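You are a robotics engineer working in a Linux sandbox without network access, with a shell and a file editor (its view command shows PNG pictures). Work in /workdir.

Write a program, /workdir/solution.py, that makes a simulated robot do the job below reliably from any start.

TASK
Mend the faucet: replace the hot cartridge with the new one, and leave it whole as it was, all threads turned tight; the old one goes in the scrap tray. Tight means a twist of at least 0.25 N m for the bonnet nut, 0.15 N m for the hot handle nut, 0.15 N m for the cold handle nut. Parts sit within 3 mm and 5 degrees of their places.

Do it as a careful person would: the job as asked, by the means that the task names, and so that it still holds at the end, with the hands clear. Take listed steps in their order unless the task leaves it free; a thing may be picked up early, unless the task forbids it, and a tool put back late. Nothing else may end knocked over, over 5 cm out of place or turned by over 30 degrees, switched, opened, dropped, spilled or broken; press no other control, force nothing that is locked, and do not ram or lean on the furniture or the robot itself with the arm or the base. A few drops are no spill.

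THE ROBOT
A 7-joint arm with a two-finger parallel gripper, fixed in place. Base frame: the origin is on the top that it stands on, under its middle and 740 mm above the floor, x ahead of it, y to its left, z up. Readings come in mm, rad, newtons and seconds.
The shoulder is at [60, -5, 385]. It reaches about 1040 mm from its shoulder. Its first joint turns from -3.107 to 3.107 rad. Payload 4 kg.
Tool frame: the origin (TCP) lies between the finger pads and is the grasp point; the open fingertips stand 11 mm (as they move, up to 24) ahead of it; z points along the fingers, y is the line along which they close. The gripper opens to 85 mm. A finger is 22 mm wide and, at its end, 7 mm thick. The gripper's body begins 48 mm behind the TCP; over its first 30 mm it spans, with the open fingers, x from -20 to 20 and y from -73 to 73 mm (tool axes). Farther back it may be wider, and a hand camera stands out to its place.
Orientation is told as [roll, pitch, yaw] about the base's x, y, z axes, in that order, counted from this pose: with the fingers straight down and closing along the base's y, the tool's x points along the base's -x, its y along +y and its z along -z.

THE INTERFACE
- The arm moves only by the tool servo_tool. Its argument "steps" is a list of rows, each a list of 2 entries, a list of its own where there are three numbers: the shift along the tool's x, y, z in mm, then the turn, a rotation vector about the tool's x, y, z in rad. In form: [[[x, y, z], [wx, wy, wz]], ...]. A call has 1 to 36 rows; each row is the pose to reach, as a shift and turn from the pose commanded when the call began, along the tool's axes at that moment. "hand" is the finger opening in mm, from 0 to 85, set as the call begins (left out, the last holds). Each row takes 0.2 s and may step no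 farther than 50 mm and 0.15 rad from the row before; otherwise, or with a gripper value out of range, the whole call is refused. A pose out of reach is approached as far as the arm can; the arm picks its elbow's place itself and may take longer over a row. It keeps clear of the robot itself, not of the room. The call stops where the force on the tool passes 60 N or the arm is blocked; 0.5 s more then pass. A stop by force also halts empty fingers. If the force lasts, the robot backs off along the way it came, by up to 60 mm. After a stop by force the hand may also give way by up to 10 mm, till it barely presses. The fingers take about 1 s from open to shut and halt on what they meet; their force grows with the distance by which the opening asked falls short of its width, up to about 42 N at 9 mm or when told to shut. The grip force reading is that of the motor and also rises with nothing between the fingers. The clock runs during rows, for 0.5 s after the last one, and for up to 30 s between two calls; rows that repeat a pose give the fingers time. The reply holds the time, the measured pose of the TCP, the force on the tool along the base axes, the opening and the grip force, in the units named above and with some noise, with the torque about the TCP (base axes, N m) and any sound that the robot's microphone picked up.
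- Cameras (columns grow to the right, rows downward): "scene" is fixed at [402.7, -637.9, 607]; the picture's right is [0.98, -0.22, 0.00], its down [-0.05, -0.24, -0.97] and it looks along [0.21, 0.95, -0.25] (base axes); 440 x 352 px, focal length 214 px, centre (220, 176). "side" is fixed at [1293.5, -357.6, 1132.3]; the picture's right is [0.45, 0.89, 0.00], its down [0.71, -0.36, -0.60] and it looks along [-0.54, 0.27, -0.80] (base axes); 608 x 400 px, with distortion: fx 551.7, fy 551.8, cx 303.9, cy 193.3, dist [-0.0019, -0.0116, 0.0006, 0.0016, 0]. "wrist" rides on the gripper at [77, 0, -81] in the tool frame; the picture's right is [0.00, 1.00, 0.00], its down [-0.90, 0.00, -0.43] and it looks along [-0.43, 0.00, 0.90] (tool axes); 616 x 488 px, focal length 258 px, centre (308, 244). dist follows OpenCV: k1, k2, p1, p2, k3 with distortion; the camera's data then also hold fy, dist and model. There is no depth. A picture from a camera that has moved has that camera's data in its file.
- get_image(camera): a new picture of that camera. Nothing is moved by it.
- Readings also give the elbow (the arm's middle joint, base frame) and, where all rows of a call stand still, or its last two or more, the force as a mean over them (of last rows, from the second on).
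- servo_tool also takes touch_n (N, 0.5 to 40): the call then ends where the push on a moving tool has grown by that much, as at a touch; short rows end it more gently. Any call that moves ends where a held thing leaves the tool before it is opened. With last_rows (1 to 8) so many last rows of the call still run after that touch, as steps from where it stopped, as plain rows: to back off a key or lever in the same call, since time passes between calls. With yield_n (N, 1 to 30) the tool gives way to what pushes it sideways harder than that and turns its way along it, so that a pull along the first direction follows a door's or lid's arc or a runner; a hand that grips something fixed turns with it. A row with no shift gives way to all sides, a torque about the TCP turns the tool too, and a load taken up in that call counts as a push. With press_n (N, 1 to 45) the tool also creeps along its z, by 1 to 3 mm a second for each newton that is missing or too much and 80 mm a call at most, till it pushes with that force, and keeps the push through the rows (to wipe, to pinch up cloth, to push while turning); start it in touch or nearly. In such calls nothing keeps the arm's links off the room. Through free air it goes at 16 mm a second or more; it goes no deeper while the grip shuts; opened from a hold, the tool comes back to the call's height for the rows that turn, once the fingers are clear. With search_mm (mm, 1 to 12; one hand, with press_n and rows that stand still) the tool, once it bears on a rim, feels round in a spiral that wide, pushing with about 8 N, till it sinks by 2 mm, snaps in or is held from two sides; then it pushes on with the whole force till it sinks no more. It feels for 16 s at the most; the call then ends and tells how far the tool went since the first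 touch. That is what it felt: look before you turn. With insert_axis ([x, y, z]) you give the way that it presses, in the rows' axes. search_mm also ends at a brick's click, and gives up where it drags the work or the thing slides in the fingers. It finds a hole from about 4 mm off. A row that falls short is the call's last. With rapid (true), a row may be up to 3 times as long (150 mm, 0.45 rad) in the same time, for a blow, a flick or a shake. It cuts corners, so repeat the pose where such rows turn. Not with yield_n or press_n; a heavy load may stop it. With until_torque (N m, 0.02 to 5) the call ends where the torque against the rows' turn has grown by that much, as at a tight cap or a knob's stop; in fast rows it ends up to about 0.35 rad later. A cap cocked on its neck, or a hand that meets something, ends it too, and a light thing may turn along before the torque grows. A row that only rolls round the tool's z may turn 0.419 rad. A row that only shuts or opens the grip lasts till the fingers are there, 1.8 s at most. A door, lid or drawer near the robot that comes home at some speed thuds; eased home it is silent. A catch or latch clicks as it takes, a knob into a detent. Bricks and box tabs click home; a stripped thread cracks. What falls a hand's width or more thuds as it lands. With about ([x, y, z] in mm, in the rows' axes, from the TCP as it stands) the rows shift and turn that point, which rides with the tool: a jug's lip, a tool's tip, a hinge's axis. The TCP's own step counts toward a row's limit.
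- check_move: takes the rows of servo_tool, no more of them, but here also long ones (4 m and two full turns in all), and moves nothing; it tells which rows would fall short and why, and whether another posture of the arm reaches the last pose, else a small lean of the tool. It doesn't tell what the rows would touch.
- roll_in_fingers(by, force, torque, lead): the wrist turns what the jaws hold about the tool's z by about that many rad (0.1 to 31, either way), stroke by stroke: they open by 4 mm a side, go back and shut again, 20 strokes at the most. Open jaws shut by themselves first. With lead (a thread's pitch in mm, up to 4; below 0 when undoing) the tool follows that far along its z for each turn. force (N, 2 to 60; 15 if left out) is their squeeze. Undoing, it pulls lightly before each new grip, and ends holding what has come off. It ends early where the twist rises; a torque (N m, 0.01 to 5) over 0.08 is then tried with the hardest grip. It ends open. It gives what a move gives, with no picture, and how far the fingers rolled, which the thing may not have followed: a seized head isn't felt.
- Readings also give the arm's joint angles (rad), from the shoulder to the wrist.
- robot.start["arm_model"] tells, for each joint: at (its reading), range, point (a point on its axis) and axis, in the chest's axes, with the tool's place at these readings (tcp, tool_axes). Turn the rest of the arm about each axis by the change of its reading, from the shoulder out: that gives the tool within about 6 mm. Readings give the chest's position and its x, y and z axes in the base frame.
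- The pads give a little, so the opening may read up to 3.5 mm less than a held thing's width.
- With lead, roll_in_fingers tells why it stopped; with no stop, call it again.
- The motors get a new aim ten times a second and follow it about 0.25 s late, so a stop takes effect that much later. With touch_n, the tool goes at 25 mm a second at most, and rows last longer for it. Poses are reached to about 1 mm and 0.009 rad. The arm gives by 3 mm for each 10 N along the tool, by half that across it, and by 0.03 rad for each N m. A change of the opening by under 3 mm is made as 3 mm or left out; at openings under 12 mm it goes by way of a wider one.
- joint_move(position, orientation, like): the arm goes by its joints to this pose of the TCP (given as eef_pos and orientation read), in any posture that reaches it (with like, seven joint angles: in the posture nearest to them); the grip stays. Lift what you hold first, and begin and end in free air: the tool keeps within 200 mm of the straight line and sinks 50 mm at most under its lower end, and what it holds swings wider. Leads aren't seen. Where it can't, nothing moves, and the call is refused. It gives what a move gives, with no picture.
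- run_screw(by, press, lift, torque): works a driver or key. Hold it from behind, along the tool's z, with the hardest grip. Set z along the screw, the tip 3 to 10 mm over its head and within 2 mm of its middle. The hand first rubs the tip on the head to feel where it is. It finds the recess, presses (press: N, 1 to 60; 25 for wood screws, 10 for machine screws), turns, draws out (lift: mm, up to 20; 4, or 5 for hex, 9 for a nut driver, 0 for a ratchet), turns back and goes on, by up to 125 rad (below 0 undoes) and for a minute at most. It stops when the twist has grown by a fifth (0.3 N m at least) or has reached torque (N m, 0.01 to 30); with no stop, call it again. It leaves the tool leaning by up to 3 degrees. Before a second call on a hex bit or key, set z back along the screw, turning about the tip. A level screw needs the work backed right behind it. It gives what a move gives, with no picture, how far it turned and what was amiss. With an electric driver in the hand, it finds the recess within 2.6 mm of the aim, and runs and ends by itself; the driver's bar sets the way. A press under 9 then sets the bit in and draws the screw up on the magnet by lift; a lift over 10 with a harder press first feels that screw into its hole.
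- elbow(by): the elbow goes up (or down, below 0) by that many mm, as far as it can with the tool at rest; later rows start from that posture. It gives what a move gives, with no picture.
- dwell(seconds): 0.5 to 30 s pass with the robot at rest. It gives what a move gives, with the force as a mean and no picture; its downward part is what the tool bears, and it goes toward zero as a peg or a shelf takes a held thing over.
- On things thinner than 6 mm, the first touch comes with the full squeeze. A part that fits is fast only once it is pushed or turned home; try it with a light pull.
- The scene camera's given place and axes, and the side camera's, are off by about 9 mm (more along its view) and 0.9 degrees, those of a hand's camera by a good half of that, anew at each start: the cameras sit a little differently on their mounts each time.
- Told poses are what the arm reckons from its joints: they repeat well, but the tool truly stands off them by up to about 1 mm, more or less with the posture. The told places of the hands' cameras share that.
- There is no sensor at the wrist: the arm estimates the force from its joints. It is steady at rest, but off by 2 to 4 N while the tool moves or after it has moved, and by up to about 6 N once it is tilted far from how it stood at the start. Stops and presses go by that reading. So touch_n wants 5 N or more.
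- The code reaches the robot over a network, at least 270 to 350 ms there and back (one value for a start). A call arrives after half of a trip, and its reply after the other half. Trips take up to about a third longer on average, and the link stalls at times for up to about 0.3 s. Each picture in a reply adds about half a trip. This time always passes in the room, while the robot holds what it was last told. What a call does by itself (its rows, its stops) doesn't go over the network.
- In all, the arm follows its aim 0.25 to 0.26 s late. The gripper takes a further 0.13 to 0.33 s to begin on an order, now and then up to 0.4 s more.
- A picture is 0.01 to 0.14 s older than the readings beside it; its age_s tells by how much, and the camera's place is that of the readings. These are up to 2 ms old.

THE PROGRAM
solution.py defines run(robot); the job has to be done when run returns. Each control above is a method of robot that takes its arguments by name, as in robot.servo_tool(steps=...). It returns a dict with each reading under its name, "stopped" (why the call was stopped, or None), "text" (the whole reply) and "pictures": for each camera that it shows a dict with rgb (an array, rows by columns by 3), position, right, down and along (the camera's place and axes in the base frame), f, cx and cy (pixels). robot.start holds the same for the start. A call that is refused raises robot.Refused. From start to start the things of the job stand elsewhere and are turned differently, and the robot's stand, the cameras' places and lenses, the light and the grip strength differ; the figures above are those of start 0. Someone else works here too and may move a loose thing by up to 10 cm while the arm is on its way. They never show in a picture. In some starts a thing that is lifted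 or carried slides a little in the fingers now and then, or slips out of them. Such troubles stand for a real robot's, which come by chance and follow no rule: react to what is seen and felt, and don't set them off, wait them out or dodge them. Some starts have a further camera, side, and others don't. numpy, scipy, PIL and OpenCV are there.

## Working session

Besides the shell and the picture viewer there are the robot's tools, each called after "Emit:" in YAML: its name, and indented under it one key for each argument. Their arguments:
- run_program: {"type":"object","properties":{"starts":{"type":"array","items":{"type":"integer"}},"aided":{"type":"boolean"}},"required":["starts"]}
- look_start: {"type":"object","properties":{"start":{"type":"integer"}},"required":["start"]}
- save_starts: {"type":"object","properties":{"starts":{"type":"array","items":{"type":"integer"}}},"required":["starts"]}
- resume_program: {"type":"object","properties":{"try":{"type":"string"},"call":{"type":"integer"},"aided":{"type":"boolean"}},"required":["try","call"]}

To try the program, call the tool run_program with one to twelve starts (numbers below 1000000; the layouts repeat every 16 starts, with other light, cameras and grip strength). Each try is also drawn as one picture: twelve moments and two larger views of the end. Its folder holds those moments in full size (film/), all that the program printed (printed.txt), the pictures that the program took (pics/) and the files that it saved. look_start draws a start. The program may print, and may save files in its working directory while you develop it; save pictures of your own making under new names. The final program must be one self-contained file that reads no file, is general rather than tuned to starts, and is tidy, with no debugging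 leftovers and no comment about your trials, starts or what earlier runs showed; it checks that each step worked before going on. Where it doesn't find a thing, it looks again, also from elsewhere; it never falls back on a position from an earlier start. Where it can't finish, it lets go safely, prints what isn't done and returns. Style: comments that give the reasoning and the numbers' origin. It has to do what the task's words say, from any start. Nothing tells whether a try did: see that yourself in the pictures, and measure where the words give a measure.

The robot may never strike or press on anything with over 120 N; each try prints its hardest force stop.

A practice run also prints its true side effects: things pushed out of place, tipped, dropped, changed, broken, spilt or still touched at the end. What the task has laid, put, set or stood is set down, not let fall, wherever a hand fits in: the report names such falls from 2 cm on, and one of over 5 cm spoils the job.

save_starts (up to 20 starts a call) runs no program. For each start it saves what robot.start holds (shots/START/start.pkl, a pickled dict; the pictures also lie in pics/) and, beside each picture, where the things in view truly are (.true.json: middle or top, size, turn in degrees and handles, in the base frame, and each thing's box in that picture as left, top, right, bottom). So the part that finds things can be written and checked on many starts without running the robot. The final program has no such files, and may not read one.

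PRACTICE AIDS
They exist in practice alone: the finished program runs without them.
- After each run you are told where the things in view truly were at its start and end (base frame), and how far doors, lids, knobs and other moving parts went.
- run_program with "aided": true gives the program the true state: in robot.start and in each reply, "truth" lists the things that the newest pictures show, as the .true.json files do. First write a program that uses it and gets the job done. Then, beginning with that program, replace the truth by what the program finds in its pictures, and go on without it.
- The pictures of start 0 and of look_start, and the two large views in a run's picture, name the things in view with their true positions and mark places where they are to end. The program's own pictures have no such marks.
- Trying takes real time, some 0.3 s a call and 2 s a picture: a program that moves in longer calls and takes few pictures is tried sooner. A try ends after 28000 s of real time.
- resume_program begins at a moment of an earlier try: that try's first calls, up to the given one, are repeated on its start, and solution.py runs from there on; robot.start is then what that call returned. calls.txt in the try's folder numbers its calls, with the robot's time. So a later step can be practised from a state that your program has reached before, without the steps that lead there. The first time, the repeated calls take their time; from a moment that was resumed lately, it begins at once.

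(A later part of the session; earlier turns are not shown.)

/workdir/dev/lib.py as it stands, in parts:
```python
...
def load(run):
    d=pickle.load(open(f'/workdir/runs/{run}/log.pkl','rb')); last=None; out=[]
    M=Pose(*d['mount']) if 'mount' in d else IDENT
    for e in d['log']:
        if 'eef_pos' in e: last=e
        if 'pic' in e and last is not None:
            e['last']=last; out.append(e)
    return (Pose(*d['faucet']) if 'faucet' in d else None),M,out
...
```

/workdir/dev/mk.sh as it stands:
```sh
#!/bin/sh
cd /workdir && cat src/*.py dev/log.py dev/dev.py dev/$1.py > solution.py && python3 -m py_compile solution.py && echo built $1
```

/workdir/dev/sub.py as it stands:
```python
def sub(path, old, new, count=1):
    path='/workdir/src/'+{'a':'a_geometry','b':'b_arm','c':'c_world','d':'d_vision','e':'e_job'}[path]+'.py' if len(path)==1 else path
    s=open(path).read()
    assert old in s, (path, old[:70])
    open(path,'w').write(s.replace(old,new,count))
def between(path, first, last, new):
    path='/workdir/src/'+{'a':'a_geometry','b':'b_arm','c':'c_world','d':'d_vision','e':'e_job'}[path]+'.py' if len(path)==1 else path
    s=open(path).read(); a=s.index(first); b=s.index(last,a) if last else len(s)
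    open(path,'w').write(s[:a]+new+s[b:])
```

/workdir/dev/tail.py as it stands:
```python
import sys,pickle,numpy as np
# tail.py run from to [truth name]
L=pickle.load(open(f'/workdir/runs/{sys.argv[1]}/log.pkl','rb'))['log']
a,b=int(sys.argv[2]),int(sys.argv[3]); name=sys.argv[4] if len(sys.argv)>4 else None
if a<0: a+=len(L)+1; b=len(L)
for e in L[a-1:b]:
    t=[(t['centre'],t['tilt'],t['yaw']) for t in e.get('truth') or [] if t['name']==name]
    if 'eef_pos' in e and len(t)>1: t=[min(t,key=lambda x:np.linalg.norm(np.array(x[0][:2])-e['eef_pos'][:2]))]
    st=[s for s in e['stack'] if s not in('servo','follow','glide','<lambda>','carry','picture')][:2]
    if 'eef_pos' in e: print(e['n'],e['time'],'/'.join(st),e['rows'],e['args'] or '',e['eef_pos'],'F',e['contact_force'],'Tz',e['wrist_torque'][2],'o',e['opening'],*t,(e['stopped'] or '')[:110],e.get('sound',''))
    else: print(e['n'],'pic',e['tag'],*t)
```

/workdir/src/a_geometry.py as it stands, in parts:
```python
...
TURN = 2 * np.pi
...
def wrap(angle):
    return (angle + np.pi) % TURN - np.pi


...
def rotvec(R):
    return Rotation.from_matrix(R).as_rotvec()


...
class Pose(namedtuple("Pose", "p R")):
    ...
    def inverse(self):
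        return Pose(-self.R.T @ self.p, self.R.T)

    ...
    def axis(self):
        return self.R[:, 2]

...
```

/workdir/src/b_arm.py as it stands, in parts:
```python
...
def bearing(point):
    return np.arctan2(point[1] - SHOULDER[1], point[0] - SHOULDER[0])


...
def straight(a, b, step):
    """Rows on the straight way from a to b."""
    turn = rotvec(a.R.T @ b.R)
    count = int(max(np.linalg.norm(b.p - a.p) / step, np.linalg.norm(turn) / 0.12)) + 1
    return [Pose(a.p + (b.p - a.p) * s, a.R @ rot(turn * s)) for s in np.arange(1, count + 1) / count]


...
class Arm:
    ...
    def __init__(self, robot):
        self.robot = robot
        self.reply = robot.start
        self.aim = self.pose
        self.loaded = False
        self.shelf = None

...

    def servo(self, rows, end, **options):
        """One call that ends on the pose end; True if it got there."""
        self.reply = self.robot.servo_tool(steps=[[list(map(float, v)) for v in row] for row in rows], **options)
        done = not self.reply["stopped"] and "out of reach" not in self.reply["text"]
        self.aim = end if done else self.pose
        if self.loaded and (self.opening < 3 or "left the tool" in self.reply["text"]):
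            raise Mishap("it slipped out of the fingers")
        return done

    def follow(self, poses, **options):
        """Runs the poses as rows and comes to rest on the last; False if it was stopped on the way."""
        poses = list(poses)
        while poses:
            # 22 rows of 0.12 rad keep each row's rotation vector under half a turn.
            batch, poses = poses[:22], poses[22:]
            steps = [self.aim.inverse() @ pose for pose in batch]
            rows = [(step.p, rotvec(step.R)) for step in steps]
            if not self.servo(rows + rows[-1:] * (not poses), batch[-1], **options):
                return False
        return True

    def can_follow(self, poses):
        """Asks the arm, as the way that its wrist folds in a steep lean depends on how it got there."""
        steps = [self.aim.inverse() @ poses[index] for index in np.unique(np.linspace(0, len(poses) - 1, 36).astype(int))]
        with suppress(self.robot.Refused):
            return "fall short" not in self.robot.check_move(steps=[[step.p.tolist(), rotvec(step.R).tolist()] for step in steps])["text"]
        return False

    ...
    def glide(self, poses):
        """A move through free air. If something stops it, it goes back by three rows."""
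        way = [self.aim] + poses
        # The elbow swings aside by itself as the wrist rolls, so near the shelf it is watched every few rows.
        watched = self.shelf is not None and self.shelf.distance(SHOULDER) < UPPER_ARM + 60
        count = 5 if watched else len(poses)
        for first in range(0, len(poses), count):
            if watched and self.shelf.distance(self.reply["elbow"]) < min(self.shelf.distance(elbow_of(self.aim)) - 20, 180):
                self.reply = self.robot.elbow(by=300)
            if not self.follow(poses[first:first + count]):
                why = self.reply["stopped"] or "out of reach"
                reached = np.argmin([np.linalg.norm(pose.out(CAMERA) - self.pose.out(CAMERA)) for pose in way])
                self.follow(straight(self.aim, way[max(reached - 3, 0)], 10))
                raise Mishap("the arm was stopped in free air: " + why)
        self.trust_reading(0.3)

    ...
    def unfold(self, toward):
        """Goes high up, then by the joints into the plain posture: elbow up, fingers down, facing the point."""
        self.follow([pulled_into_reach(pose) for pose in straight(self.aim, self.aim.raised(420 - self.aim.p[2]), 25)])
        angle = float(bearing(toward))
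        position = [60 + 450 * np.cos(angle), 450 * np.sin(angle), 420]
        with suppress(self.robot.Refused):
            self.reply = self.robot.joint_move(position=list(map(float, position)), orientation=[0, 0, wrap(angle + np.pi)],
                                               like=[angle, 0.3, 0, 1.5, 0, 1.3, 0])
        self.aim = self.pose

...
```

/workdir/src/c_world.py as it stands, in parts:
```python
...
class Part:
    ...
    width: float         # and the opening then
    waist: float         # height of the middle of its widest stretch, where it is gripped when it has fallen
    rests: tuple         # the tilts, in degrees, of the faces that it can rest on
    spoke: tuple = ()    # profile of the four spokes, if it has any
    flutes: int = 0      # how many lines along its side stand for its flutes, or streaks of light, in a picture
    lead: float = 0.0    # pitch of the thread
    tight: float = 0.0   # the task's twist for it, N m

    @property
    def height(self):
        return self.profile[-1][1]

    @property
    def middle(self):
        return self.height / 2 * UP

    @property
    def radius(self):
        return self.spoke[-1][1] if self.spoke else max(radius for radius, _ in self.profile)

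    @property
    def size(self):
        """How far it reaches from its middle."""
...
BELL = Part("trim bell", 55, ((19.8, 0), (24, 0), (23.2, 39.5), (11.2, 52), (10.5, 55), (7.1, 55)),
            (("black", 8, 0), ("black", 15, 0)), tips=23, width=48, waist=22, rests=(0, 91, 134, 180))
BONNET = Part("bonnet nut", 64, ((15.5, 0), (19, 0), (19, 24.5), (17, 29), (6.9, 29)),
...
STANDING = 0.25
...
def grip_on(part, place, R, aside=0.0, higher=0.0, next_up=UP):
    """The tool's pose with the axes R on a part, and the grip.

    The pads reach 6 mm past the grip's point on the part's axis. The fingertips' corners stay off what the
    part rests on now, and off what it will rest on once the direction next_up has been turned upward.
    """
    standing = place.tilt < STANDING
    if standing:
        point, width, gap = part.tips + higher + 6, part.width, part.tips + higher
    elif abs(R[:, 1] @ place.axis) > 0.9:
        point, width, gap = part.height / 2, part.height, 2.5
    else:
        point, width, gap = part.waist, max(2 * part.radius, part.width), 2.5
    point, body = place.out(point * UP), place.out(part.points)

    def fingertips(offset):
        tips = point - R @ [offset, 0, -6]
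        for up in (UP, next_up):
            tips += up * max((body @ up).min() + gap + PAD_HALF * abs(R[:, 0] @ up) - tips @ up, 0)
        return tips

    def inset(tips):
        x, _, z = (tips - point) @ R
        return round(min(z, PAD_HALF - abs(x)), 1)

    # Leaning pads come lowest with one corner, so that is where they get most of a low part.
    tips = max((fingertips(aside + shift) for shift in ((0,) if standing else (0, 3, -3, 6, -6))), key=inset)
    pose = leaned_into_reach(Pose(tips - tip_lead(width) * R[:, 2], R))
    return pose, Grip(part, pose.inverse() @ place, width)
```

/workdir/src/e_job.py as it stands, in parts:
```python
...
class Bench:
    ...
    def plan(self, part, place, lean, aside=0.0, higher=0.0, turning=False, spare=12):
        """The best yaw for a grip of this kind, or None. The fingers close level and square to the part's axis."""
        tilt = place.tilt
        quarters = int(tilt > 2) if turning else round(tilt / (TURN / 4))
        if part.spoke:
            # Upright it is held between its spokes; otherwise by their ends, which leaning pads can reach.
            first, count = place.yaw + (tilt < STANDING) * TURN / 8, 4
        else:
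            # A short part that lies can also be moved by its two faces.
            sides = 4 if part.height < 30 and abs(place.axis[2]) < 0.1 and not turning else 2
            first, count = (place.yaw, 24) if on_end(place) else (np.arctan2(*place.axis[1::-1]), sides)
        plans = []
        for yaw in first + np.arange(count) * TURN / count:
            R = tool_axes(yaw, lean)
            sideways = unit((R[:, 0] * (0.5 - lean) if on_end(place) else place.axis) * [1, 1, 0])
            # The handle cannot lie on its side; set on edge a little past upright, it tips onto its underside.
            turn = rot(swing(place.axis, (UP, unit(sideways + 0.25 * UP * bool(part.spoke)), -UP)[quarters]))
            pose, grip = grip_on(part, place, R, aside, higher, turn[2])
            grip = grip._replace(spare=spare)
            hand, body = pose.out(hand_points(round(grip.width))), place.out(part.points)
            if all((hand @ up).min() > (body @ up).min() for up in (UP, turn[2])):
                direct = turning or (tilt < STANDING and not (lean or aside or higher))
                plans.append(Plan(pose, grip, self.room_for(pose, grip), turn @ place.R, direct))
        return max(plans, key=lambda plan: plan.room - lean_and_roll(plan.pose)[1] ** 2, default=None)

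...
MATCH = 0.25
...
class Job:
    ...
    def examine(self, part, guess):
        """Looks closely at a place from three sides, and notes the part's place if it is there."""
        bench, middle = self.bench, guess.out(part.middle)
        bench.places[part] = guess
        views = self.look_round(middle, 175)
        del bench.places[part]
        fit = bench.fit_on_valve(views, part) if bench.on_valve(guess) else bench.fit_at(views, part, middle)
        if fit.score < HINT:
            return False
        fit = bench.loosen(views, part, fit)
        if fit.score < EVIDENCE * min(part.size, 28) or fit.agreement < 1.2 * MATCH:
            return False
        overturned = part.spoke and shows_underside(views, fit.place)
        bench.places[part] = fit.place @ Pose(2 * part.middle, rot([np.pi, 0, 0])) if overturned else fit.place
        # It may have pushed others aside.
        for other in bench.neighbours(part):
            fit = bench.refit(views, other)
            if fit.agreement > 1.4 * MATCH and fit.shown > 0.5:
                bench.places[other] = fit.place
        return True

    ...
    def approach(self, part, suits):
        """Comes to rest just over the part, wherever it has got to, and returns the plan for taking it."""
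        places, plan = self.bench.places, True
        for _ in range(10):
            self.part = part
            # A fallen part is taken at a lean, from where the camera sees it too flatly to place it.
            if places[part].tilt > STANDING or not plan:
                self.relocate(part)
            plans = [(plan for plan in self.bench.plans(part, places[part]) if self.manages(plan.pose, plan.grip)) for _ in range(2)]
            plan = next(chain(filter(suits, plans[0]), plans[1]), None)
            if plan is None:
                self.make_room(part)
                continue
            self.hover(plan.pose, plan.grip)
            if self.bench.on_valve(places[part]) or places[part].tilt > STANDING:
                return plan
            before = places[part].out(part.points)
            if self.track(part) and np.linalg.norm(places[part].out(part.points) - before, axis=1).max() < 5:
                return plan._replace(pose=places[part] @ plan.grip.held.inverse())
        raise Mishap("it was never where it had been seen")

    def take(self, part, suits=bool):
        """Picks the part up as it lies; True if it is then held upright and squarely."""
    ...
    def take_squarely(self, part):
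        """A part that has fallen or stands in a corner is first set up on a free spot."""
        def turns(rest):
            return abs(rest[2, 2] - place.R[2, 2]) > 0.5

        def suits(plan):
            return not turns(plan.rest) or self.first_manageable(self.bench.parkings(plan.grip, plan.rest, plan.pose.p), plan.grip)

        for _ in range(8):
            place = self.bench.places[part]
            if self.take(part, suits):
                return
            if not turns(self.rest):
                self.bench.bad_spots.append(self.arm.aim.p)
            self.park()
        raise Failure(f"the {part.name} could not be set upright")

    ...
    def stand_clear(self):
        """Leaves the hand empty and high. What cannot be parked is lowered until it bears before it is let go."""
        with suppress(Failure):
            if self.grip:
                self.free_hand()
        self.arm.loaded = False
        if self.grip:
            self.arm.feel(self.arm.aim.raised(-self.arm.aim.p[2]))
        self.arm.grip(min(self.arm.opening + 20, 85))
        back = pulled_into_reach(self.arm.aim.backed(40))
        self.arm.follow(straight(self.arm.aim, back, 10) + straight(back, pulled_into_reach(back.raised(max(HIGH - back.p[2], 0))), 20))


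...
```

```bash
cd /workdir; python3 - <<'E'
exec(open('dev/sub.py').read())
sub('c',"tips=23, width=48, waist=22, rests=(0, 91, 134, 180))","tips=23, width=48, waist=22, rests=(0, 91, 134, 180), flutes=6)")
sub('e',"fit.agreement < 1.2 * MATCH:\n            return False","fit.agreement < MATCH:\n            return False")
between('b',"    @property\n    def contorted","    def servo",'''    @property
    def contorted(self):
        """A lean past the forearm's line can leave the wrist folded the other way, its roll half a turn off."""
        fifth, sixth = self.reply["joint angles"][4:6]
        return self.fell_short or abs(wrap(fifth)) > 2 or (sixth < -0.4 and self.aim.axis[2] < -0.95)

''')
sub('b',"        self.loaded = False\n","        self.loaded = self.fell_short = False\n")
between('b',"        poses = list(poses)\n","    def can_follow",'''        poses = [row for a, b in zip([self.aim] + poses, poses) for row in straight(a, b, 45)]
        while poses:
            steps = [self.aim.inverse() @ pose for pose in poses[:22]]
            rows = [(step.p, rotvec(step.R)) for step in steps]
            # Toward half a turn, the rotation vectors of two rows may draw farther apart than is allowed.
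            gaps = np.linalg.norm(np.diff([turn for _, turn in rows], axis=0), axis=1)
            count = 1 + np.argmax(np.r_[gaps > 0.145, True])
            end, poses = poses[count - 1], poses[count:]
            if not self.servo(rows[:count] + rows[-1:] * (not poses), end, **options):
                return False
        return True

''')
sub('b',"""                why = self.reply["stopped"] or "out of reach"
""","""                why, self.fell_short = self.reply["stopped"] or "out of reach", not self.reply["stopped"]
""")
sub('b',"""        angle = float(bearing(toward))
""","""        angle, self.fell_short = float(bearing(toward)), False
""")
E
cat runs/033_start12/printed.txt | cut -c1-140 | head -90; python3 dev/tail.py 033_start12 708 790 "cross handle" | grep -v pic| cut -c1-200
```

```text
cross handle: test drop
  199 park cross handle 180 -> 180
  221 park cross handle 180 -> 76
   cycle 160 cross handle 251 s
handle nut: test drop
  291 park handle nut 180 -> 180
  318 park handle nut 180 -> 90
  343 park handle nut 90 -> 90
  362 park handle nut 90 -> 90
  368 track handle nut off [-5.0, -2.0, 1.0] t 90 vs 90 0.33 shown 1.00
  383 park handle nut 90 -> 0
   cycle 248 handle nut 430 s
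bonnet nut: test drop
   cycle 415 bonnet nut 108 s
new cartridge: test drop
  509 make room new cartridge [101.0, 140.0, 11.0]
  536 park new cartridge 90 -> 90
  557 park new cartridge 90 -> 0
   cycle 459 new cartridge 339 s
trim bell: test drop
   cycle 587 trim bell 106 s
cross handle: test drop
  673 park cross handle 180 -> 180
  702 park cross handle 180 -> 76
  718 TRACK LOST cross handle [-21.47, 0.05, 0.84]
cross handle: the fingers closed to 21 mm, not to 31
cross handle: the fingers closed to 21 mm, not to 31
cross handle: the fingers closed to 21 mm, not to 31
   cycle 629 cross handle 462 s
handle nut: test drop
  852 examine handle nut off [-0.0, -2.0, 1.0] t 180 vs 169 0.35 98
  866 park handle nut 180 -> 90
  880 examine handle nut off [-1.0, -0.0, 1.0] t 90 vs 90 0.31 119
  886 examine handle nut off [-1.0, -0.0, 1.0] t 90 vs 90 0.30 136
  892 park handle nut 90 -> 90
  914 park handle nut 90 -> 0
   cycle 824 handle nut 328 s
bonnet nut: test drop
   cycle 945 bonnet nut 101 s
new cartridge: test drop
  1032 park new cartridge 90 -> 0
Stopped: row 8 steps farther than a row can; nothing moved. Not done: x, x.
  1034 park new cartridge 90 -> 0
calls 1035 cpu 367
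Traceback (most recent call last):
  File "solution.py", line 1999, in run
    try: _run(Logged(robot))
         ~~~~^^^^^^^^^^^^^^^
  File "solution.py", line 1899, in run
    job.stand_clear()
    ~~~~~~~~~~~~~~~^^
  File "solution.py", line 1879, in stand_clear
    self.free_hand()
    ~~~~~~~~~~~~~~^^
  File "solution.py", line 1845, in free_hand
    self.park()
    ~~~~~~~~~^^
  File "solution.py", line 1996, in park
    super().park()
    ~~~~~~~~~~~~^^
  File "solution.py", line 1663, in park
    self.set_down(pose)
    ~~~~~~~~~~~~~^^^^^^
  File "solution.py", line 1648, in set_down
    self.travel(pulled_into_reach(pose.raised(SLIDE + 5)))
    ~~~~~~~~~~~^^^^^^^^^^^^^^^^^^^^^^^^^^^^^^^^^^^^^^^^^^^
  File "solution.py", line 1376, in travel
    self.arm.glide(self.route(goal))
    ~~~~~~~~~~~~~~^^^^^^^^^^^^^^^^^^
  File "solution.py", line 297, in glide
    if not self.follow(poses[first:first + count]):
           ~~~~~~~~~~~^^^^^^^^^^^^^^^^^^^^^^^^^^^^
  File "solution.py", line 269, in follow
    if not self.servo(rows + rows[-1:] * (not poses), batch[-1], **options):
           ~~~~~~~~~~^^^^^^^^^^^^^^^^^^^^^^^^^^^^^^^^^^^^^^^^^^^^^^^^^^^^^^
  File "solution.py", line 254, in servo
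    self.reply = self.robot.servo_tool(steps=[[list(map(float, v)) for v in row] for row in rows], **options)
                 ~~~~~~~~~~~~~~~~~~~~~^^^^^^^^^^^^^^^^^^^^^^^^^^^^^^^^^^^^^^^^^^^^^^^^^^^^^^^^^^^^^^^^^^^^^^^
  File "solution.py", line 1911, in call
    r = f(**k); self.n += 1
Refused: row 5 steps farther than a row can; nothing moved
708 1792.2 grip/let_go 1 {'hand': 84.0} [681.1, -79.5, 26.9] F [-3.0, 1.2, -0.5] Tz -0.72 o 84.0 ([673.0, -85.0, 7.0], 0, 39.0)  
709 1794.0 line/back_off 5  [656.8, -99.5, 36.4] F [-2.5, 1.2, -4.2] Tz -0.62 o 84.0 ([673.0, -85.0, 7.0], 0, 39.0)  
710 1799.4 travel/look_from 22  [688.3, -91.3, 115.6] F [-1.0, -0.2, -1.4] Tz 0.03 o 84.0 ([673.0, -85.0, 7.0], 0, 39.0)  
712 1803.9 travel/look_from 16  [689.1, -67.2, 171.9] F [-0.7, -0.4, -1.8] Tz 0.03 o 84.0 ([673.0, -85.0, 7.0], 0, 39.0)  
714 1808.4 travel/look_from 16  [693.0, -43.8, 115.3] F [0.1, -0.9, -1.5] Tz -0.01 o 84.0 ([673.0, -85.0, 7.0], 0, 39.0)  
716 1811.5 grip/hover 1 {'hand': 55.0} [693.0, -43.8, 115.3] F [0.1, -0.9, -1.5] Tz 0.0 o 54.7 ([673.0, -85.0, 7.0], 0, 39.0)  
717 1815.5 travel/hover 16  [673.6, -85.0, 49.1] F [-0.9, 1.5, -2.0] Tz -0.02 o 54.7 ([600.0, -75.0, 7.0], 0, 37.0)  
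719 1820.2 travel/look_from 16  [676.3, -75.0, 194.6] F [-0.1, 0.5, -3.4] Tz 0.05 o 54.7 ([600.0, -75.0, 7.0], 0, 37.0)  
721 1824.7 travel/look_from 16  [683.9, -86.2, 194.7] F [0.0, 0.9, -2.0] Tz -0.02 o 54.7 ([600.0, -75.0, 7.0], 0, 37.0)  
723 1829.2 travel/look_from 16  [673.5, -94.8, 194.4] F [0.1, 0.8, -2.6] Tz 0.03 o 54.7 ([600.0, -75.0, 7.0], 0, 37.0)  
725 1834.5 travel/look_from 9  [601.8, -86.0, 206.3] F [0.0, 0.5, -1.8] Tz 0.09 o 54.7 ([600.0, -75.0, 7.0], 0, 37.0)  
727 1839.0 travel/look_from 16  [594.2, -73.8, 149.5] F [0.6, 0.4, -0.5] Tz 0.0 o 54.7 ([600.0, -75.0, 7.0], 0, 37.0)  
729 1844.7 travel/look_from 21  [586.0, -120.4, 170.4] F [-1.2, -0.3, -1.3] Tz -0.06 o 54.7 ([600.0, -75.0, 7.0], 0, 37.0)  
732 1847.7 grip/hover 1 {'hand': 55.0} [586.0, -120.4, 170.7] F [-1.2, -0.3, -1.3] Tz -0.05 o 54.7 ([600.0, -75.0, 7.0], 0, 37.0)  
733 1853.4 travel/hover 23  [612.3, -75.8, 50.6] F [-0.9, -0.3, -1.1] Tz -0.13 o 54.7 ([600.0, -75.0, 7.0], 0, 37.0)  
735 1855.2 line/settle 2  [612.4, -76.0, 47.4] F [-0.2, 0.8, -2.1] Tz -0.06 o 54.7 ([600.0, -75.0, 7.0], 0, 37.0)  
736 1857.4 feel/go_round 7 {'touch_n': 8} [605.8, -74.7, 27.8] F [-0.1, 0.4, -1.5] Tz 0.06 o 54.7 ([600.0, -75.0, 7.0], 0, 37.0)  
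737 1859.4 grip/close_on 1 {'hand': 0.0} [608.0, -75.7, 33.0] F [-1.1, 0.0, 4.3] Tz -0.13 o 21.1 ([608.0, -76.0, 7.0], 1, 37.0)  
738 1862.2 wait/persist 0 {'seconds': 2} [608.0, -75.7, 33.0] F [-1.1, -0.1, 4.5] Tz -0.12 o 21.1 ([608.0, -76.0, 7.0], 1, 37.0)  
739 1864.1 grip/free_hand 1 {'hand': 41.1} [607.7, -75.4, 32.9] F [-1.2, 0.0, -2.6] Tz -0.11 o 41.5 ([607.0, -75.0, 7.0], 0, 37.0)  
740 1866.1 line/back_off 6  [619.0, -76.8, 71.4] F [-0.7, 0.5, -2.9] Tz 0.02 o 41.5 ([607.0, -75.0, 7.0], 0, 37.0)  
741 1870.8 travel/look_from 19  [608.9, -95.2, 223.3] F [-0.3, 0.0, -1.9] Tz 0.0 o 41.5 ([607.0, -75.0, 7.0], 0, 37.0)  
743 1875.3 travel/look_from 16  [617.8, -76.7, 194.5] F [-0.5, -0.2, -2.3] Tz 0.1 o 41.5 ([607.0, -75.0, 7.0], 0, 37.0)  
745 1880.4 travel/look_from 19  [593.3, -121.8, 188.9] F [-1.2, 0.4, -2.0] Tz -0.12 o 41.5 ([607.0, -75.0, 7.0], 0, 37.0)  
747 1885.7 travel/look_from 8  [611.7, -64.4, 206.7] F [-1.5, -0.2, -1.7] Tz 0.05 o 41.5 ([607.0, -75.0, 7.0], 0, 37.0)  
749 1890.2 travel/look_from 16  [601.6, -74.1, 149.1] F [-0.1, 1.1, -1.9] Tz 0.1 o 41.5 ([607.0, -75.0, 7.0], 0, 37.0)  
751 1894.7 travel/look_from 16  [608.4, -86.3, 206.4] F [-0.5, -0.1, -1.9] Tz 0.02 o 41.5 ([607.0, -75.0, 7.0], 0, 37.0)  
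754 1898.2 grip/hover 1 {'hand': 55.0} [608.3, -86.4, 206.3] F [-0.5, -0.1, -1.9] Tz 0.01 o 55.7 ([607.0, -75.0, 7.0], 0, 37.0)  
755 1902.8 travel/hover 19  [620.2, -77.1, 51.0] F [-1.1, -0.2, -1.6] Tz 0.01 o 55.7 ([607.0, -75.0, 7.0], 0, 37.0)  
757 1904.6 line/settle 2  [618.9, -77.3, 46.6] F [-1.7, 0.7, -1.4] Tz 0.18 o 55.7 ([607.0, -75.0, 7.0], 0, 37.0)  
758 1906.6 feel/go_round 6 {'touch_n': 8} [613.4, -76.2, 27.9] F [-1.0, 0.8, -0.7] Tz 0.09 o 55.7 ([607.0, -75.0, 7.0], 0, 37.0)  
759 1908.6 grip/close_on 1 {'hand': 0.0} [615.7, -76.3, 32.8] F [-0.8, -0.5, 4.4] Tz -0.06 o 21.1 ([615.0, -76.0, 7.0], 0, 35.0)  
760 1911.5 wait/persist 0 {'seconds': 2} [615.6, -76.3, 32.8] F [-0.8, -0.4, 4.4] Tz -0.05 o 21.1 ([615.0, -76.0, 7.0], 0, 35.0)  
761 1913.3 grip/free_hand 1 {'hand': 41.1} [615.2, -76.3, 32.7] F [-1.9, -0.2, -2.4] Tz -0.06 o 41.5 ([615.0, -76.0, 7.0], 0, 35.0)  
762 1915.3 line/back_off 6  [626.0, -78.7, 71.1] F [-0.1, 1.0, -3.2] Tz 0.06 o 41.5 ([615.0, -76.0, 7.0], 0, 35.0)  
763 1919.8 travel/look_from 18  [616.4, -85.9, 194.3] F [-1.0, 1.2, -1.7] Tz 0.08 o 41.5 ([615.0, -76.0, 7.0], 0, 35.0)  
765 1924.3 travel/look_from 16  [625.4, -76.9, 194.2] F [-0.8, -0.1, -1.1] Tz 0.0 o 41.5 ([615.0, -76.0, 7.0], 0, 35.0)  
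767 1929.5 travel/look_from 19  [601.5, -122.1, 189.2] F [-0.1, 1.1, -2.2] Tz -0.06 o 41.5 ([615.0, -76.0, 7.0], 0, 35.0)  
769 1933.8 travel/look_from 5  [600.8, -121.6, 171.3] F [-0.3, -0.7, -2.3] Tz -0.01 o 41.5 ([615.0, -76.0, 7.0], 0, 35.0)  
771 1938.9 travel/look_from 19  [608.7, -74.3, 149.6] F [-0.6, -0.6, -2.0] Tz 0.08 o 41.5 ([615.0, -76.0, 7.0], 0, 35.0)  
773 1943.5 travel/look_from 16  [616.2, -87.0, 206.2] F [-1.1, 0.1, -1.8] Tz 0.0 o 41.5 ([615.0, -76.0, 7.0], 0, 35.0)  
776 1947.0 grip/hover 1 {'hand': 55.0} [616.1, -87.0, 206.0] F [-1.0, 0.0, -1.8] Tz -0.01 o 55.7 ([615.0, -76.0, 7.0], 0, 35.0)  
777 1951.5 travel/hover 18  [627.1, -78.0, 50.6] F [-1.5, 0.1, -1.1] Tz -0.02 o 55.7 ([615.0, -76.0, 7.0], 0, 35.0)  
779 1953.3 line/settle 2  [626.2, -77.9, 47.3] F [-1.3, -0.6, -1.1] Tz -0.02 o 55.7 ([615.0, -76.0, 7.0], 0, 35.0)  
780 1955.3 feel/go_round 6 {'touch_n': 8} [620.9, -76.7, 27.9] F [-1.2, 0.3, -1.1] Tz 0.06 o 55.7 ([615.0, -76.0, 7.0], 0, 35.0)  
781 1957.2 grip/close_on 1 {'hand': 0.0} [623.5, -77.1, 32.8] F [1.2, -0.4, 4.1] Tz -0.1 o 21.1 ([623.0, -77.0, 7.0], 2, 34.0)  
782 1960.0 wait/persist 0 {'seconds': 2} [623.5, -77.1, 32.8] F [1.1, -0.4, 4.0] Tz -0.1 o 21.1 ([623.0, -77.0, 7.0], 2, 34.0)  
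783 1962.0 grip/free_hand 1 {'hand': 41.1} [623.2, -77.1, 32.7] F [0.0, -0.4, -2.9] Tz -0.07 o 41.5 ([623.0, -77.0, 7.0], 0, 34.0)  
784 1964.0 line/back_off 6  [633.5, -79.6, 71.6] F [-1.6, 1.1, -3.3] Tz 0.05 o 41.5 ([623.0, -77.0, 7.0], 0, 34.0)  
785 1968.5 travel/look_from 18  [624.2, -87.1, 194.4] F [-0.2, 0.4, -2.7] Tz 0.09 o 41.5 ([623.0, -77.0, 7.0], 0, 34.0)  
787 1973.0 travel/look_from 16  [633.7, -78.8, 194.6] F [-0.3, 0.5, -2.1] Tz 0.12 o 41.5 ([623.0, -77.0, 7.0], 0, 34.0)  
789 1977.5 travel/look_from 16  [626.5, -67.8, 194.5] F [-0.1, 0.3, -3.2] Tz 0.08 o 41.5 ([623.0, -77.0, 7.0], 0, 34.0)  
```

```bash
cd /workdir; python3 - <<'E'
exec(open('dev/sub.py').read())
sub('e',"""            # Upright it is held between its spokes; otherwise by their ends, which leaning pads can reach.
            first, count = place.yaw + (tilt < STANDING) * TURN / 8, 4""","""            # Level pads hold it between its spokes. Leaning ones would ride over those, so they take their ends.
            first, count = place.yaw + (tilt < STANDING and not lean) * TURN / 8, 4""")
sub('c',"""    standing = place.tilt < STANDING
    if standing:
        point, width""","""    by_spokes = part.spoke and abs(R[:, 1] @ place.R[:, :2]).max() > 0.9
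    standing = place.tilt < STANDING and not by_spokes
    if standing:
        point, width""")
E
dev/py <<'E'
L=pickle.load(open('/workdir/runs/033_start12/log.pkl','rb'))['log']
for e in L[316:384]:
    if e['call']=='check_move': print(e['n'],e['stack'][:6],e['text'][:230])
    elif 'eef_pos' in e: print(e['n'],[s for s in e['stack'] if s not in ('servo','follow','glide')][:2],e['eef_pos'],e['orientation'],[(t['centre'],t['yaw']) for t in e['truth'] if t['name']=='hot handle nut'])
E
```

```text
317 ['grip', 'close_on'] [587.3, 160.3, 29.3] [0.0, -0.553, -2.882] [([575.0, 157.0, 8.0], 128.0)]
318 ['lift_off', 'take'] [587.1, 160.4, 91.4] [0.0, -0.55, -2.881] [([575.0, 157.0, 70.0], 128.0)]
319 ['can_follow', 'manages', '<genexpr>', 'first_manageable', 'park', 'park'] every row is in reach
320 ['travel', 'set_down'] [641.9, 171.8, 64.8] [-0.003, 1.019, 3.135] [([663.0, 171.0, 52.0], 90.0)]
321 ['line', 'settle'] [642.3, 171.6, 59.8] [-0.004, 1.018, -3.14] [([664.0, 171.0, 47.0], 90.0)]
322 ['feel', 'set_down'] [643.0, 172.2, 25.1] [-0.007, 1.026, 3.138] [([664.0, 172.0, 13.0], 90.0)]
323 ['grip', 'let_go'] [642.4, 172.6, 25.1] [-0.012, 1.018, 3.135] [([663.0, 160.0, 12.0], 90.0)]
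324 ['line', 'back_off'] [623.5, 171.9, 36.6] [-0.014, 1.017, 3.133] [([663.0, 158.0, 13.0], 90.0)]
325 ['travel', 'look_from'] [654.2, 194.2, 97.3] [0.002, 0.002, 2.021] [([663.0, 158.0, 13.0], 90.0)]
327 ['travel', 'look_from'] [650.6, 168.9, 125.7] [0.005, -0.002, -2.869] [([663.0, 158.0, 13.0], 90.0)]
329 ['travel', 'look_from'] [667.9, 147.9, 97.4] [-0.002, -0.002, -1.468] [([663.0, 158.0, 13.0], 90.0)]
331 ['travel', 'look_from'] [666.0, 133.6, 97.4] [-0.002, -0.002, -1.485] [([663.0, 158.0, 13.0], 90.0)]
333 ['travel', 'look_from'] [657.9, 156.9, 154.2] [0.0, 0.0, -2.883] [([663.0, 158.0, 13.0], 90.0)]
335 ['travel', 'look_from'] [653.7, 181.3, 96.9] [0.003, 0.0, 1.997] [([663.0, 158.0, 13.0], 90.0)]
337 ['grip', 'hover'] [653.8, 181.3, 97.1] [0.003, 0.0, 1.997] [([663.0, 158.0, 13.0], 90.0)]
338 ['travel', 'hover'] [662.0, 162.2, 66.1] [0.0, -0.002, -1.964] [([663.0, 158.0, 13.0], 90.0)]
339 ['travel', 'hover'] [663.9, 157.8, 60.4] [-0.002, 0.003, -1.497] [([663.0, 158.0, 13.0], 90.0)]
340 ['line', 'settle'] [664.0, 157.8, 55.6] [-0.002, 0.004, -1.5] [([663.0, 158.0, 13.0], 90.0)]
341 ['feel', 'go_round'] [663.3, 157.9, 30.1] [-0.002, 0.004, -1.5] [([663.0, 158.0, 13.0], 90.0)]
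342 ['grip', 'close_on'] [663.2, 157.9, 30.2] [-0.002, 0.004, -1.5] [([664.0, 158.0, 13.0], 94.0)]
343 ['lift_off', 'take'] [663.6, 157.7, 93.1] [-0.002, 0.004, -1.5] [([664.0, 158.0, 76.0], 94.0)]
344 ['travel', 'set_down'] [619.4, 157.8, 70.4] [0.0, 0.005, -0.977] [([619.0, 159.0, 53.0], 124.0)]
345 ['line', 'settle'] [619.0, 156.5, 65.1] [0.0, 0.005, -0.979] [([619.0, 157.0, 47.0], 123.0)]
346 ['feel', 'set_down'] [619.7, 157.2, 29.9] [0.0, 0.005, -0.979] [([619.0, 158.0, 13.0], 124.0)]
347 ['grip', 'let_go'] [619.4, 157.1, 30.0] [-0.005, 0.002, -0.972] [([620.0, 156.0, 13.0], 124.0)]
348 ['line', 'back_off'] [619.6, 156.7, 60.5] [-0.005, 0.002, -0.972] [([620.0, 156.0, 13.0], 124.0)]
350 ['travel', 'look_from'] [622.0, 131.1, 97.7] [-0.002, 0.0, -1.471] [([620.0, 156.0, 13.0], 124.0)]
352 ['travel', 'look_from'] [613.7, 154.1, 154.6] [0.002, 0.0, -2.864] [([620.0, 156.0, 13.0], 124.0)]
354 ['travel', 'look_from'] [613.2, 169.4, 125.6] [0.0, 0.0, 2.014] [([620.0, 156.0, 13.0], 124.0)]
356 ['grip', 'hover'] [613.2, 169.4, 125.7] [0.0, 0.0, 2.014] [([620.0, 156.0, 13.0], 124.0)]
357 ['travel', 'hover'] [618.3, 161.1, 77.1] [0.002, -0.005, -1.904] [([620.0, 156.0, 13.0], 124.0)]
358 ['travel', 'hover'] [620.2, 156.8, 59.8] [-0.002, -0.003, -1.074] [([620.0, 156.0, 13.0], 124.0)]
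359 ['line', 'settle'] [619.6, 157.3, 56.1] [-0.002, -0.004, -1.075] [([620.0, 156.0, 13.0], 124.0)]
360 ['feel', 'go_round'] [619.7, 157.3, 30.0] [-0.002, -0.004, -1.075] [([620.0, 156.0, 13.0], 124.0)]
361 ['grip', 'close_on'] [619.8, 157.3, 30.2] [-0.002, -0.004, -1.075] [([621.0, 156.0, 12.0], 118.0)]
362 ['lift_off', 'take'] [619.9, 157.3, 93.1] [-0.002, -0.004, -1.075] [([620.0, 156.0, 75.0], 118.0)]
363 ['travel', 'set_down'] [709.8, 173.0, 69.7] [-0.005, -0.005, -2.646] [([708.0, 172.0, 52.0], 28.0)]
364 ['line', 'settle'] [709.9, 172.5, 65.7] [-0.005, -0.005, -2.646] [([709.0, 172.0, 48.0], 28.0)]
365 ['feel', 'set_down'] [710.6, 172.4, 30.3] [-0.005, -0.005, -2.646] [([709.0, 171.0, 12.0], 28.0)]
366 ['grip', 'let_go'] [710.0, 171.7, 30.1] [-0.005, -0.005, -2.646] [([709.0, 171.0, 13.0], 28.0)]
367 ['line', 'back_off'] [710.2, 171.7, 60.8] [-0.005, -0.005, -2.646] [([709.0, 171.0, 13.0], 28.0)]
369 ['travel', 'look_from'] [715.8, 149.1, 97.0] [0.007, 0.0, -1.48] [([709.0, 171.0, 13.0], 28.0)]
371 ['travel', 'look_from'] [690.0, 166.9, 97.3] [0.0, 0.004, -2.883] [([709.0, 171.0, 13.0], 28.0)]
373 ['travel', 'look_from'] [702.9, 195.5, 97.4] [0.002, 0.0, 2.003] [([709.0, 171.0, 13.0], 28.0)]
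375 ['can_follow', 'manages', '<genexpr>', 'approach', 'take', 'take_squarely'] every row is in reach
376 ['can_follow', 'manages', '<genexpr>', 'first_manageable', 'suits', 'approach'] every row is in reach
377 ['grip', 'hover'] [702.9, 195.4, 97.4] [0.002, 0.0, 2.003] [([709.0, 171.0, 13.0], 28.0)]
378 ['travel', 'hover'] [719.8, 146.3, 53.8] [-0.029, -0.436, 2.1] [([709.0, 171.0, 13.0], 28.0)]
379 ['line', 'settle'] [718.9, 147.5, 48.6] [-0.028, -0.436, 2.098] [([709.0, 171.0, 13.0], 28.0)]
380 ['line', 'settle'] [719.1, 148.5, 48.7] [-0.028, -0.436, 2.098] [([709.0, 171.0, 13.0], 28.0)]
381 ['feel', 'go_round'] [716.1, 156.8, 28.9] [-0.026, -0.436, 2.089] [([709.0, 171.0, 13.0], 28.0)]
382 ['grip', 'close_on'] [716.2, 156.6, 29.1] [-0.026, -0.436, 2.089] [([709.0, 171.0, 12.0], 28.0)]
383 ['lift_off', 'take'] [715.9, 157.0, 91.9] [-0.026, -0.436, 2.089] [([708.0, 171.0, 75.0], 28.0)]
384 ['can_follow', 'manages', '<genexpr>', 'first_manageable', 'park', 'park'] every row is in reach
```

```bash
cd /workdir; python3 - <<'E'
exec(open('dev/sub.py').read())
sub('e',"""        with suppress(Failure):
            if self.grip:""","""        with suppress(Failure, self.arm.robot.Refused):
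            if self.grip:""")
sub('e',"""        for _ in range(8):
            place = self.bench.places[part]
            if self.take(part, suits):""","""        for _ in range(10):
            place = self.bench.places[part]
            if self.take(part, suits):""")
E
sh dev/mk.sh t5
```

```text
built t5
```

Emit:
run_program:
  starts: [50,52,57,58,59,60,61,64,65]
  aided: true

```text
start 50: the program ran to its end; ended at 859 s after 355 calls; force stops 0; side effects: none; picture: runs/034_start50/film.png
truly, at the start (base frame, mm): new cartridge middle [679.0, -39.0, 40.0], turned -18.0 degrees; trim bell middle [399.0, 40.0, 83.0], turned 0.0 degrees; cross handle middle [399.0, 40.0, 121.0], turned 0.0 degrees; trim bell middle [601.0, 40.0, 83.0], turned 0.0 degrees; cross handle middle [601.0, 40.0, 121.0], turned 0.0 degrees; hot handle nut middle [399.0, 40.0, 135.0], turned 0.0 degrees; cold handle nut middle [601.0, 40.0, 135.0], turned 0.0 degrees; scrap tray inside top [820.0, 87.0, 4.0], turned -32.0 degrees
truly, at the end (base frame, mm): new cartridge middle [399.0, 40.0, 95.0], turned -17.0 degrees; trim bell middle [399.0, 40.0, 83.0], turned 15.0 degrees; cross handle middle [399.0, 40.0, 121.0], turned 1.0 degrees; trim bell middle [601.0, 40.0, 83.0], turned 0.0 degrees; cross handle middle [601.0, 40.0, 121.0], turned 0.0 degrees; hot handle nut middle [399.0, 40.0, 135.0], turned -45.0 degrees; cold handle nut middle [601.0, 40.0, 135.0], turned -2.0 degrees; hot cartridge middle [783.0, 96.0, 44.0], turned 1.0 degrees; scrap tray inside top [820.0, 87.0, 4.0], turned -32.0 degrees; scrap tray middle [820.0, 87.0, 14.0], turned -32.0 degrees
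The faucet is mended.
calls 355 cpu 43

start 52: the program ran to its end; ended at 1131 s after 501 calls; force stops 0; side effects: none; picture: runs/034_start52/film.png
truly, at the start (base frame, mm): new cartridge middle [624.0, -139.0, 40.0], turned 163.0 degrees; trim bell middle [679.0, -312.0, 83.0], turned 135.0 degrees; cross handle middle [679.0, -312.0, 121.0], turned 135.0 degrees; trim bell middle [537.0, -169.0, 83.0], turned 135.0 degrees; cross handle middle [537.0, -169.0, 121.0], turned 135.0 degrees; hot handle nut middle [679.0, -312.0, 135.0], turned 135.0 degrees; cold handle nut middle [537.0, -169.0, 135.0], turned 135.0 degrees; scrap tray inside top [324.0, -51.0, 4.0], turned 173.0 degrees; leaflet middle [321.0, -545.0, 133.0], turned 130.0 degrees
truly, at the end (base frame, mm): new cartridge middle [679.0, -312.0, 95.0], turned -137.0 degrees; trim bell middle [679.0, -312.0, 83.0], turned 135.0 degrees; cross handle middle [679.0, -312.0, 121.0], turned 135.0 degrees; trim bell middle [537.0, -169.0, 83.0], turned 135.0 degrees; cross handle middle [537.0, -169.0, 121.0], turned 135.0 degrees; hot handle nut middle [679.0, -312.0, 135.0], turned 89.0 degrees; cold handle nut middle [537.0, -169.0, 135.0], turned 129.0 degrees; hot cartridge middle [326.0, -54.0, 44.0], turned 104.0 degrees; scrap tray inside top [324.0, -51.0, 4.0], turned 173.0 degrees; scrap tray middle [324.0, -51.0, 14.0], turned 173.0 degrees
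  419 in hand cross handle off [-0.0, 0.0, 1.0] t 5 vs 0 moved -1.0 0.50
The faucet is mended.
calls 501 cpu 59

start 57: the program ran to its end; ended at 1031 s after 485 calls; force stops 0; side effects: none; picture: runs/034_start57/film.png
truly, at the start (base frame, mm): new cartridge middle [398.0, 254.0, 40.0], turned 173.0 degrees; trim bell middle [395.0, 169.0, 83.0], turned 45.0 degrees; cross handle middle [395.0, 169.0, 121.0], turned 45.0 degrees; trim bell middle [538.0, 312.0, 83.0], turned 45.0 degrees; cross handle middle [538.0, 312.0, 121.0], turned 45.0 degrees; hot handle nut middle [395.0, 169.0, 135.0], turned 45.0 degrees; cold handle nut middle [538.0, 312.0, 135.0], turned 45.0 degrees; scrap tray inside top [714.0, 430.0, 4.0], turned 74.0 degrees; leaflet middle [277.0, 392.0, 133.0], turned 45.0 degrees
truly, at the end (base frame, mm): new cartridge middle [396.0, 169.0, 95.0], turned -109.0 degrees; trim bell middle [395.0, 169.0, 83.0], turned 45.0 degrees; cross handle middle [395.0, 170.0, 121.0], turned 44.0 degrees; trim bell middle [538.0, 312.0, 83.0], turned 45.0 degrees; cross handle middle [538.0, 312.0, 121.0], turned 45.0 degrees; hot handle nut middle [395.0, 169.0, 135.0], turned 20.0 degrees; cold handle nut middle [538.0, 312.0, 135.0], turned 38.0 degrees; hot cartridge middle [698.0, 437.0, 44.0], turned 42.0 degrees; scrap tray inside top [714.0, 430.0, 4.0], turned 74.0 degrees; leaflet middle [277.0, 392.0, 133.0], turned 45.0 degrees; scrap tray middle [714.0, 430.0, 14.0], turned 74.0 degrees
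The faucet is mended.
calls 485 cpu 66

start 58: the program ran to its end; ended at 858 s after 362 calls; force stops 0; side effects: none; picture: runs/034_start58/film.png
truly, at the start (base frame, mm): new cartridge middle [583.0, -102.0, 40.0], turned -109.0 degrees; trim bell middle [299.0, -10.0, 83.0], turned 0.0 degrees; cross handle middle [299.0, -10.0, 121.0], turned 0.0 degrees; trim bell middle [501.0, -10.0, 83.0], turned 0.0 degrees; cross handle middle [501.0, -10.0, 121.0], turned 0.0 degrees; hot handle nut middle [299.0, -10.0, 135.0], turned 0.0 degrees; cold handle nut middle [501.0, -10.0, 135.0], turned 0.0 degrees; scrap tray inside top [684.0, 165.0, 4.0], turned 36.0 degrees; leaflet middle [323.0, 346.0, 133.0], turned -2.0 degrees; scrap tray middle [684.0, 165.0, 14.0], turned 36.0 degrees
truly, at the end (base frame, mm): new cartridge middle [299.0, -10.0, 95.0], turned -113.0 degrees; trim bell middle [299.0, -11.0, 83.0], turned -15.0 degrees; cross handle middle [300.0, -10.0, 121.0], turned 1.0 degrees; trim bell middle [501.0, -10.0, 83.0], turned 0.0 degrees; cross handle middle [501.0, -10.0, 121.0], turned 0.0 degrees; hot handle nut middle [299.0, -10.0, 135.0], turned -28.0 degrees; cold handle nut middle [501.0, -10.0, 135.0], turned -7.0 degrees; hot cartridge middle [687.0, 166.0, 44.0], turned 0.0 degrees; scrap tray inside top [684.0, 165.0, 4.0], turned 36.0 degrees; scrap tray middle [684.0, 165.0, 14.0], turned 36.0 degrees
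The faucet is mended.
calls 362 cpu 42

start 59: the program ran to its end; ended at 959 s after 397 calls; force stops 0; side effects: none; picture: runs/034_start59/film.png
truly, at the start (base frame, mm): new cartridge middle [430.0, 303.0, 40.0], turned 104.0 degrees; trim bell middle [324.0, 311.0, 83.0], turned 45.0 degrees; cross handle middle [324.0, 311.0, 121.0], turned 45.0 degrees; trim bell middle [467.0, 453.0, 83.0], turned 45.0 degrees; cross handle middle [467.0, 453.0, 121.0], turned 45.0 degrees; hot handle nut middle [324.0, 311.0, 135.0], turned 45.0 degrees; cold handle nut middle [467.0, 453.0, 135.0], turned 45.0 degrees; scrap tray inside top [621.0, 590.0, 4.0], turned -118.0 degrees
truly, at the end (base frame, mm): new cartridge middle [325.0, 311.0, 95.0], turned 104.0 degrees; trim bell middle [325.0, 310.0, 83.0], turned 90.0 degrees; cross handle middle [325.0, 310.0, 121.0], turned 45.0 degrees; trim bell middle [467.0, 453.0, 83.0], turned 45.0 degrees; cross handle middle [467.0, 453.0, 121.0], turned 45.0 degrees; hot handle nut middle [324.0, 311.0, 135.0], turned 31.0 degrees; cold handle nut middle [467.0, 453.0, 135.0], turned 40.0 degrees; hot cartridge middle [604.0, 556.0, 44.0], turned 45.0 degrees; scrap tray inside top [621.0, 590.0, 4.0], turned -118.0 degrees; scrap tray middle [621.0, 590.0, 14.0], turned -118.0 degrees
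The faucet is mended.
calls 397 cpu 65

start 60: the program ran to its end; ended at 883 s after 373 calls; force stops 0; side effects: none; picture: runs/034_start60/film.png
truly, at the start (base frame, mm): new cartridge middle [807.0, 15.0, 40.0], turned -129.0 degrees; trim bell middle [449.0, 40.0, 83.0], turned 0.0 degrees; cross handle middle [449.0, 40.0, 121.0], turned 0.0 degrees; trim bell middle [651.0, 40.0, 83.0], turned 0.0 degrees; cross handle middle [651.0, 40.0, 121.0], turned 0.0 degrees; hot handle nut middle [449.0, 40.0, 135.0], turned 0.0 degrees; cold handle nut middle [651.0, 40.0, 135.0], turned 0.0 degrees; scrap tray inside top [872.0, 134.0, 4.0], turned -25.0 degrees; leaflet middle [472.0, 316.0, 133.0], turned 5.0 degrees
truly, at the end (base frame, mm): new cartridge middle [449.0, 40.0, 95.0], turned -130.0 degrees; trim bell middle [449.0, 40.0, 83.0], turned 0.0 degrees; cross handle middle [449.0, 40.0, 121.0], turned 1.0 degrees; trim bell middle [651.0, 40.0, 83.0], turned 0.0 degrees; cross handle middle [651.0, 40.0, 121.0], turned 0.0 degrees; hot handle nut middle [449.0, 40.0, 135.0], turned -28.0 degrees; cold handle nut middle [651.0, 40.0, 135.0], turned -2.0 degrees; hot cartridge middle [829.0, 125.0, 44.0], turned 0.0 degrees; scrap tray inside top [872.0, 134.0, 4.0], turned -25.0 degrees; scrap tray middle [872.0, 134.0, 14.0], turned -25.0 degrees; leaflet middle [472.0, 316.0, 133.0], turned 5.0 degrees
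The faucet is mended.
calls 373 cpu 45

start 61: the program ran to its end; ended at 1032 s after 417 calls; force stops 0; side effects: none; picture: runs/034_start61/film.png
truly, at the start (base frame, mm): new cartridge middle [777.0, -176.0, 40.0], turned 97.0 degrees; trim bell middle [499.0, -60.0, 83.0], turned 0.0 degrees; cross handle middle [499.0, -60.0, 121.0], turned 0.0 degrees; trim bell middle [701.0, -60.0, 83.0], turned 0.0 degrees; cross handle middle [701.0, -60.0, 121.0], turned 0.0 degrees; hot handle nut middle [499.0, -60.0, 135.0], turned 0.0 degrees; cold handle nut middle [701.0, -60.0, 135.0], turned 0.0 degrees; scrap tray inside top [848.0, 26.0, 4.0], turned -69.0 degrees
truly, at the end (base frame, mm): new cartridge middle [500.0, -60.0, 95.0], turned 142.0 degrees; trim bell middle [499.0, -60.0, 83.0], turned 30.0 degrees; cross handle middle [499.0, -60.0, 121.0], turned 2.0 degrees; trim bell middle [701.0, -60.0, 83.0], turned 0.0 degrees; cross handle middle [701.0, -60.0, 121.0], turned 0.0 degrees; hot handle nut middle [499.0, -60.0, 135.0], turned -37.0 degrees; cold handle nut middle [701.0, -60.0, 135.0], turned -4.0 degrees; hot cartridge middle [840.0, 20.0, 44.0], turned 15.0 degrees; scrap tray inside top [848.0, 26.0, 4.0], turned -69.0 degrees; scrap tray middle [848.0, 26.0, 14.0], turned -69.0 degrees
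  232 in hand bonnet nut off [-1.0, 1.0, -6.0] t 0 vs 0 moved 2.5 0.25
bonnet nut: it has slid in the fingers
  252 in hand bonnet nut off [-0.0, 0.0, -2.0] t 0 vs 0 moved 1.0 0.32
cross handle: it slipped out of the fingers
The faucet is mended.
calls 417 cpu 64

start 64: the program ran to its end; ended at 879 s after 361 calls; force stops 0; side effects: none; picture: runs/034_start64/film.png
truly, at the start (base frame, mm): new cartridge middle [747.0, 84.0, 40.0], turned 94.0 degrees; trim bell middle [449.0, 40.0, 83.0], turned 0.0 degrees; cross handle middle [449.0, 40.0, 121.0], turned 0.0 degrees; trim bell middle [651.0, 40.0, 83.0], turned 0.0 degrees; cross handle middle [651.0, 40.0, 121.0], turned 0.0 degrees; hot handle nut middle [449.0, 40.0, 135.0], turned 0.0 degrees; cold handle nut middle [651.0, 40.0, 135.0], turned 0.0 degrees; scrap tray inside top [894.0, 72.0, 4.0], turned 15.0 degrees
truly, at the end (base frame, mm): new cartridge middle [449.0, 40.0, 95.0], turned 95.0 degrees; trim bell middle [449.0, 40.0, 83.0], turned 0.0 degrees; cross handle middle [449.0, 40.0, 121.0], turned -2.0 degrees; trim bell middle [651.0, 40.0, 83.0], turned 0.0 degrees; cross handle middle [651.0, 40.0, 121.0], turned 0.0 degrees; hot handle nut middle [449.0, 40.0, 135.0], turned -61.0 degrees; cold handle nut middle [651.0, 40.0, 135.0], turned -2.0 degrees; hot cartridge middle [880.0, 67.0, 44.0], turned 0.0 degrees; scrap tray inside top [894.0, 72.0, 4.0], turned 15.0 degrees; scrap tray middle [894.0, 72.0, 14.0], turned 15.0 degrees
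  227 in hand bonnet nut off [-0.0, -0.0, -0.0] t 0 vs 0 moved -0.8 0.45
The faucet is mended.
calls 361 cpu 44

start 65: the program ran to its end; ended at 996 s after 454 calls; force stops 0; side effects: none; picture: runs/034_start65/film.png
truly, at the start (base frame, mm): new cartridge middle [786.0, -204.0, 40.0], turned -87.0 degrees; trim bell middle [449.0, -110.0, 83.0], turned 0.0 degrees; cross handle middle [449.0, -110.0, 121.0], turned 0.0 degrees; trim bell middle [651.0, -110.0, 83.0], turned 0.0 degrees; cross handle middle [651.0, -110.0, 121.0], turned 0.0 degrees; hot handle nut middle [449.0, -110.0, 135.0], turned 0.0 degrees; cold handle nut middle [651.0, -110.0, 135.0], turned 0.0 degrees; scrap tray inside top [828.0, 33.0, 4.0], turned 7.0 degrees
truly, at the end (base frame, mm): new cartridge middle [449.0, -110.0, 95.0], turned -87.0 degrees; trim bell middle [449.0, -109.0, 83.0], turned -30.0 degrees; cross handle middle [449.0, -110.0, 121.0], turned 0.0 degrees; trim bell middle [651.0, -110.0, 83.0], turned 0.0 degrees; cross handle middle [651.0, -110.0, 121.0], turned 0.0 degrees; hot handle nut middle [449.0, -110.0, 135.0], turned -4.0 degrees; cold handle nut middle [651.0, -110.0, 135.0], turned -6.0 degrees; hot cartridge middle [791.0, 32.0, 44.0], turned -1.0 degrees; scrap tray inside top [828.0, 33.0, 4.0], turned 7.0 degrees; scrap tray middle [828.0, 33.0, 14.0], turned 7.0 degrees
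The faucet is mended.
calls 454 cpu 49
```

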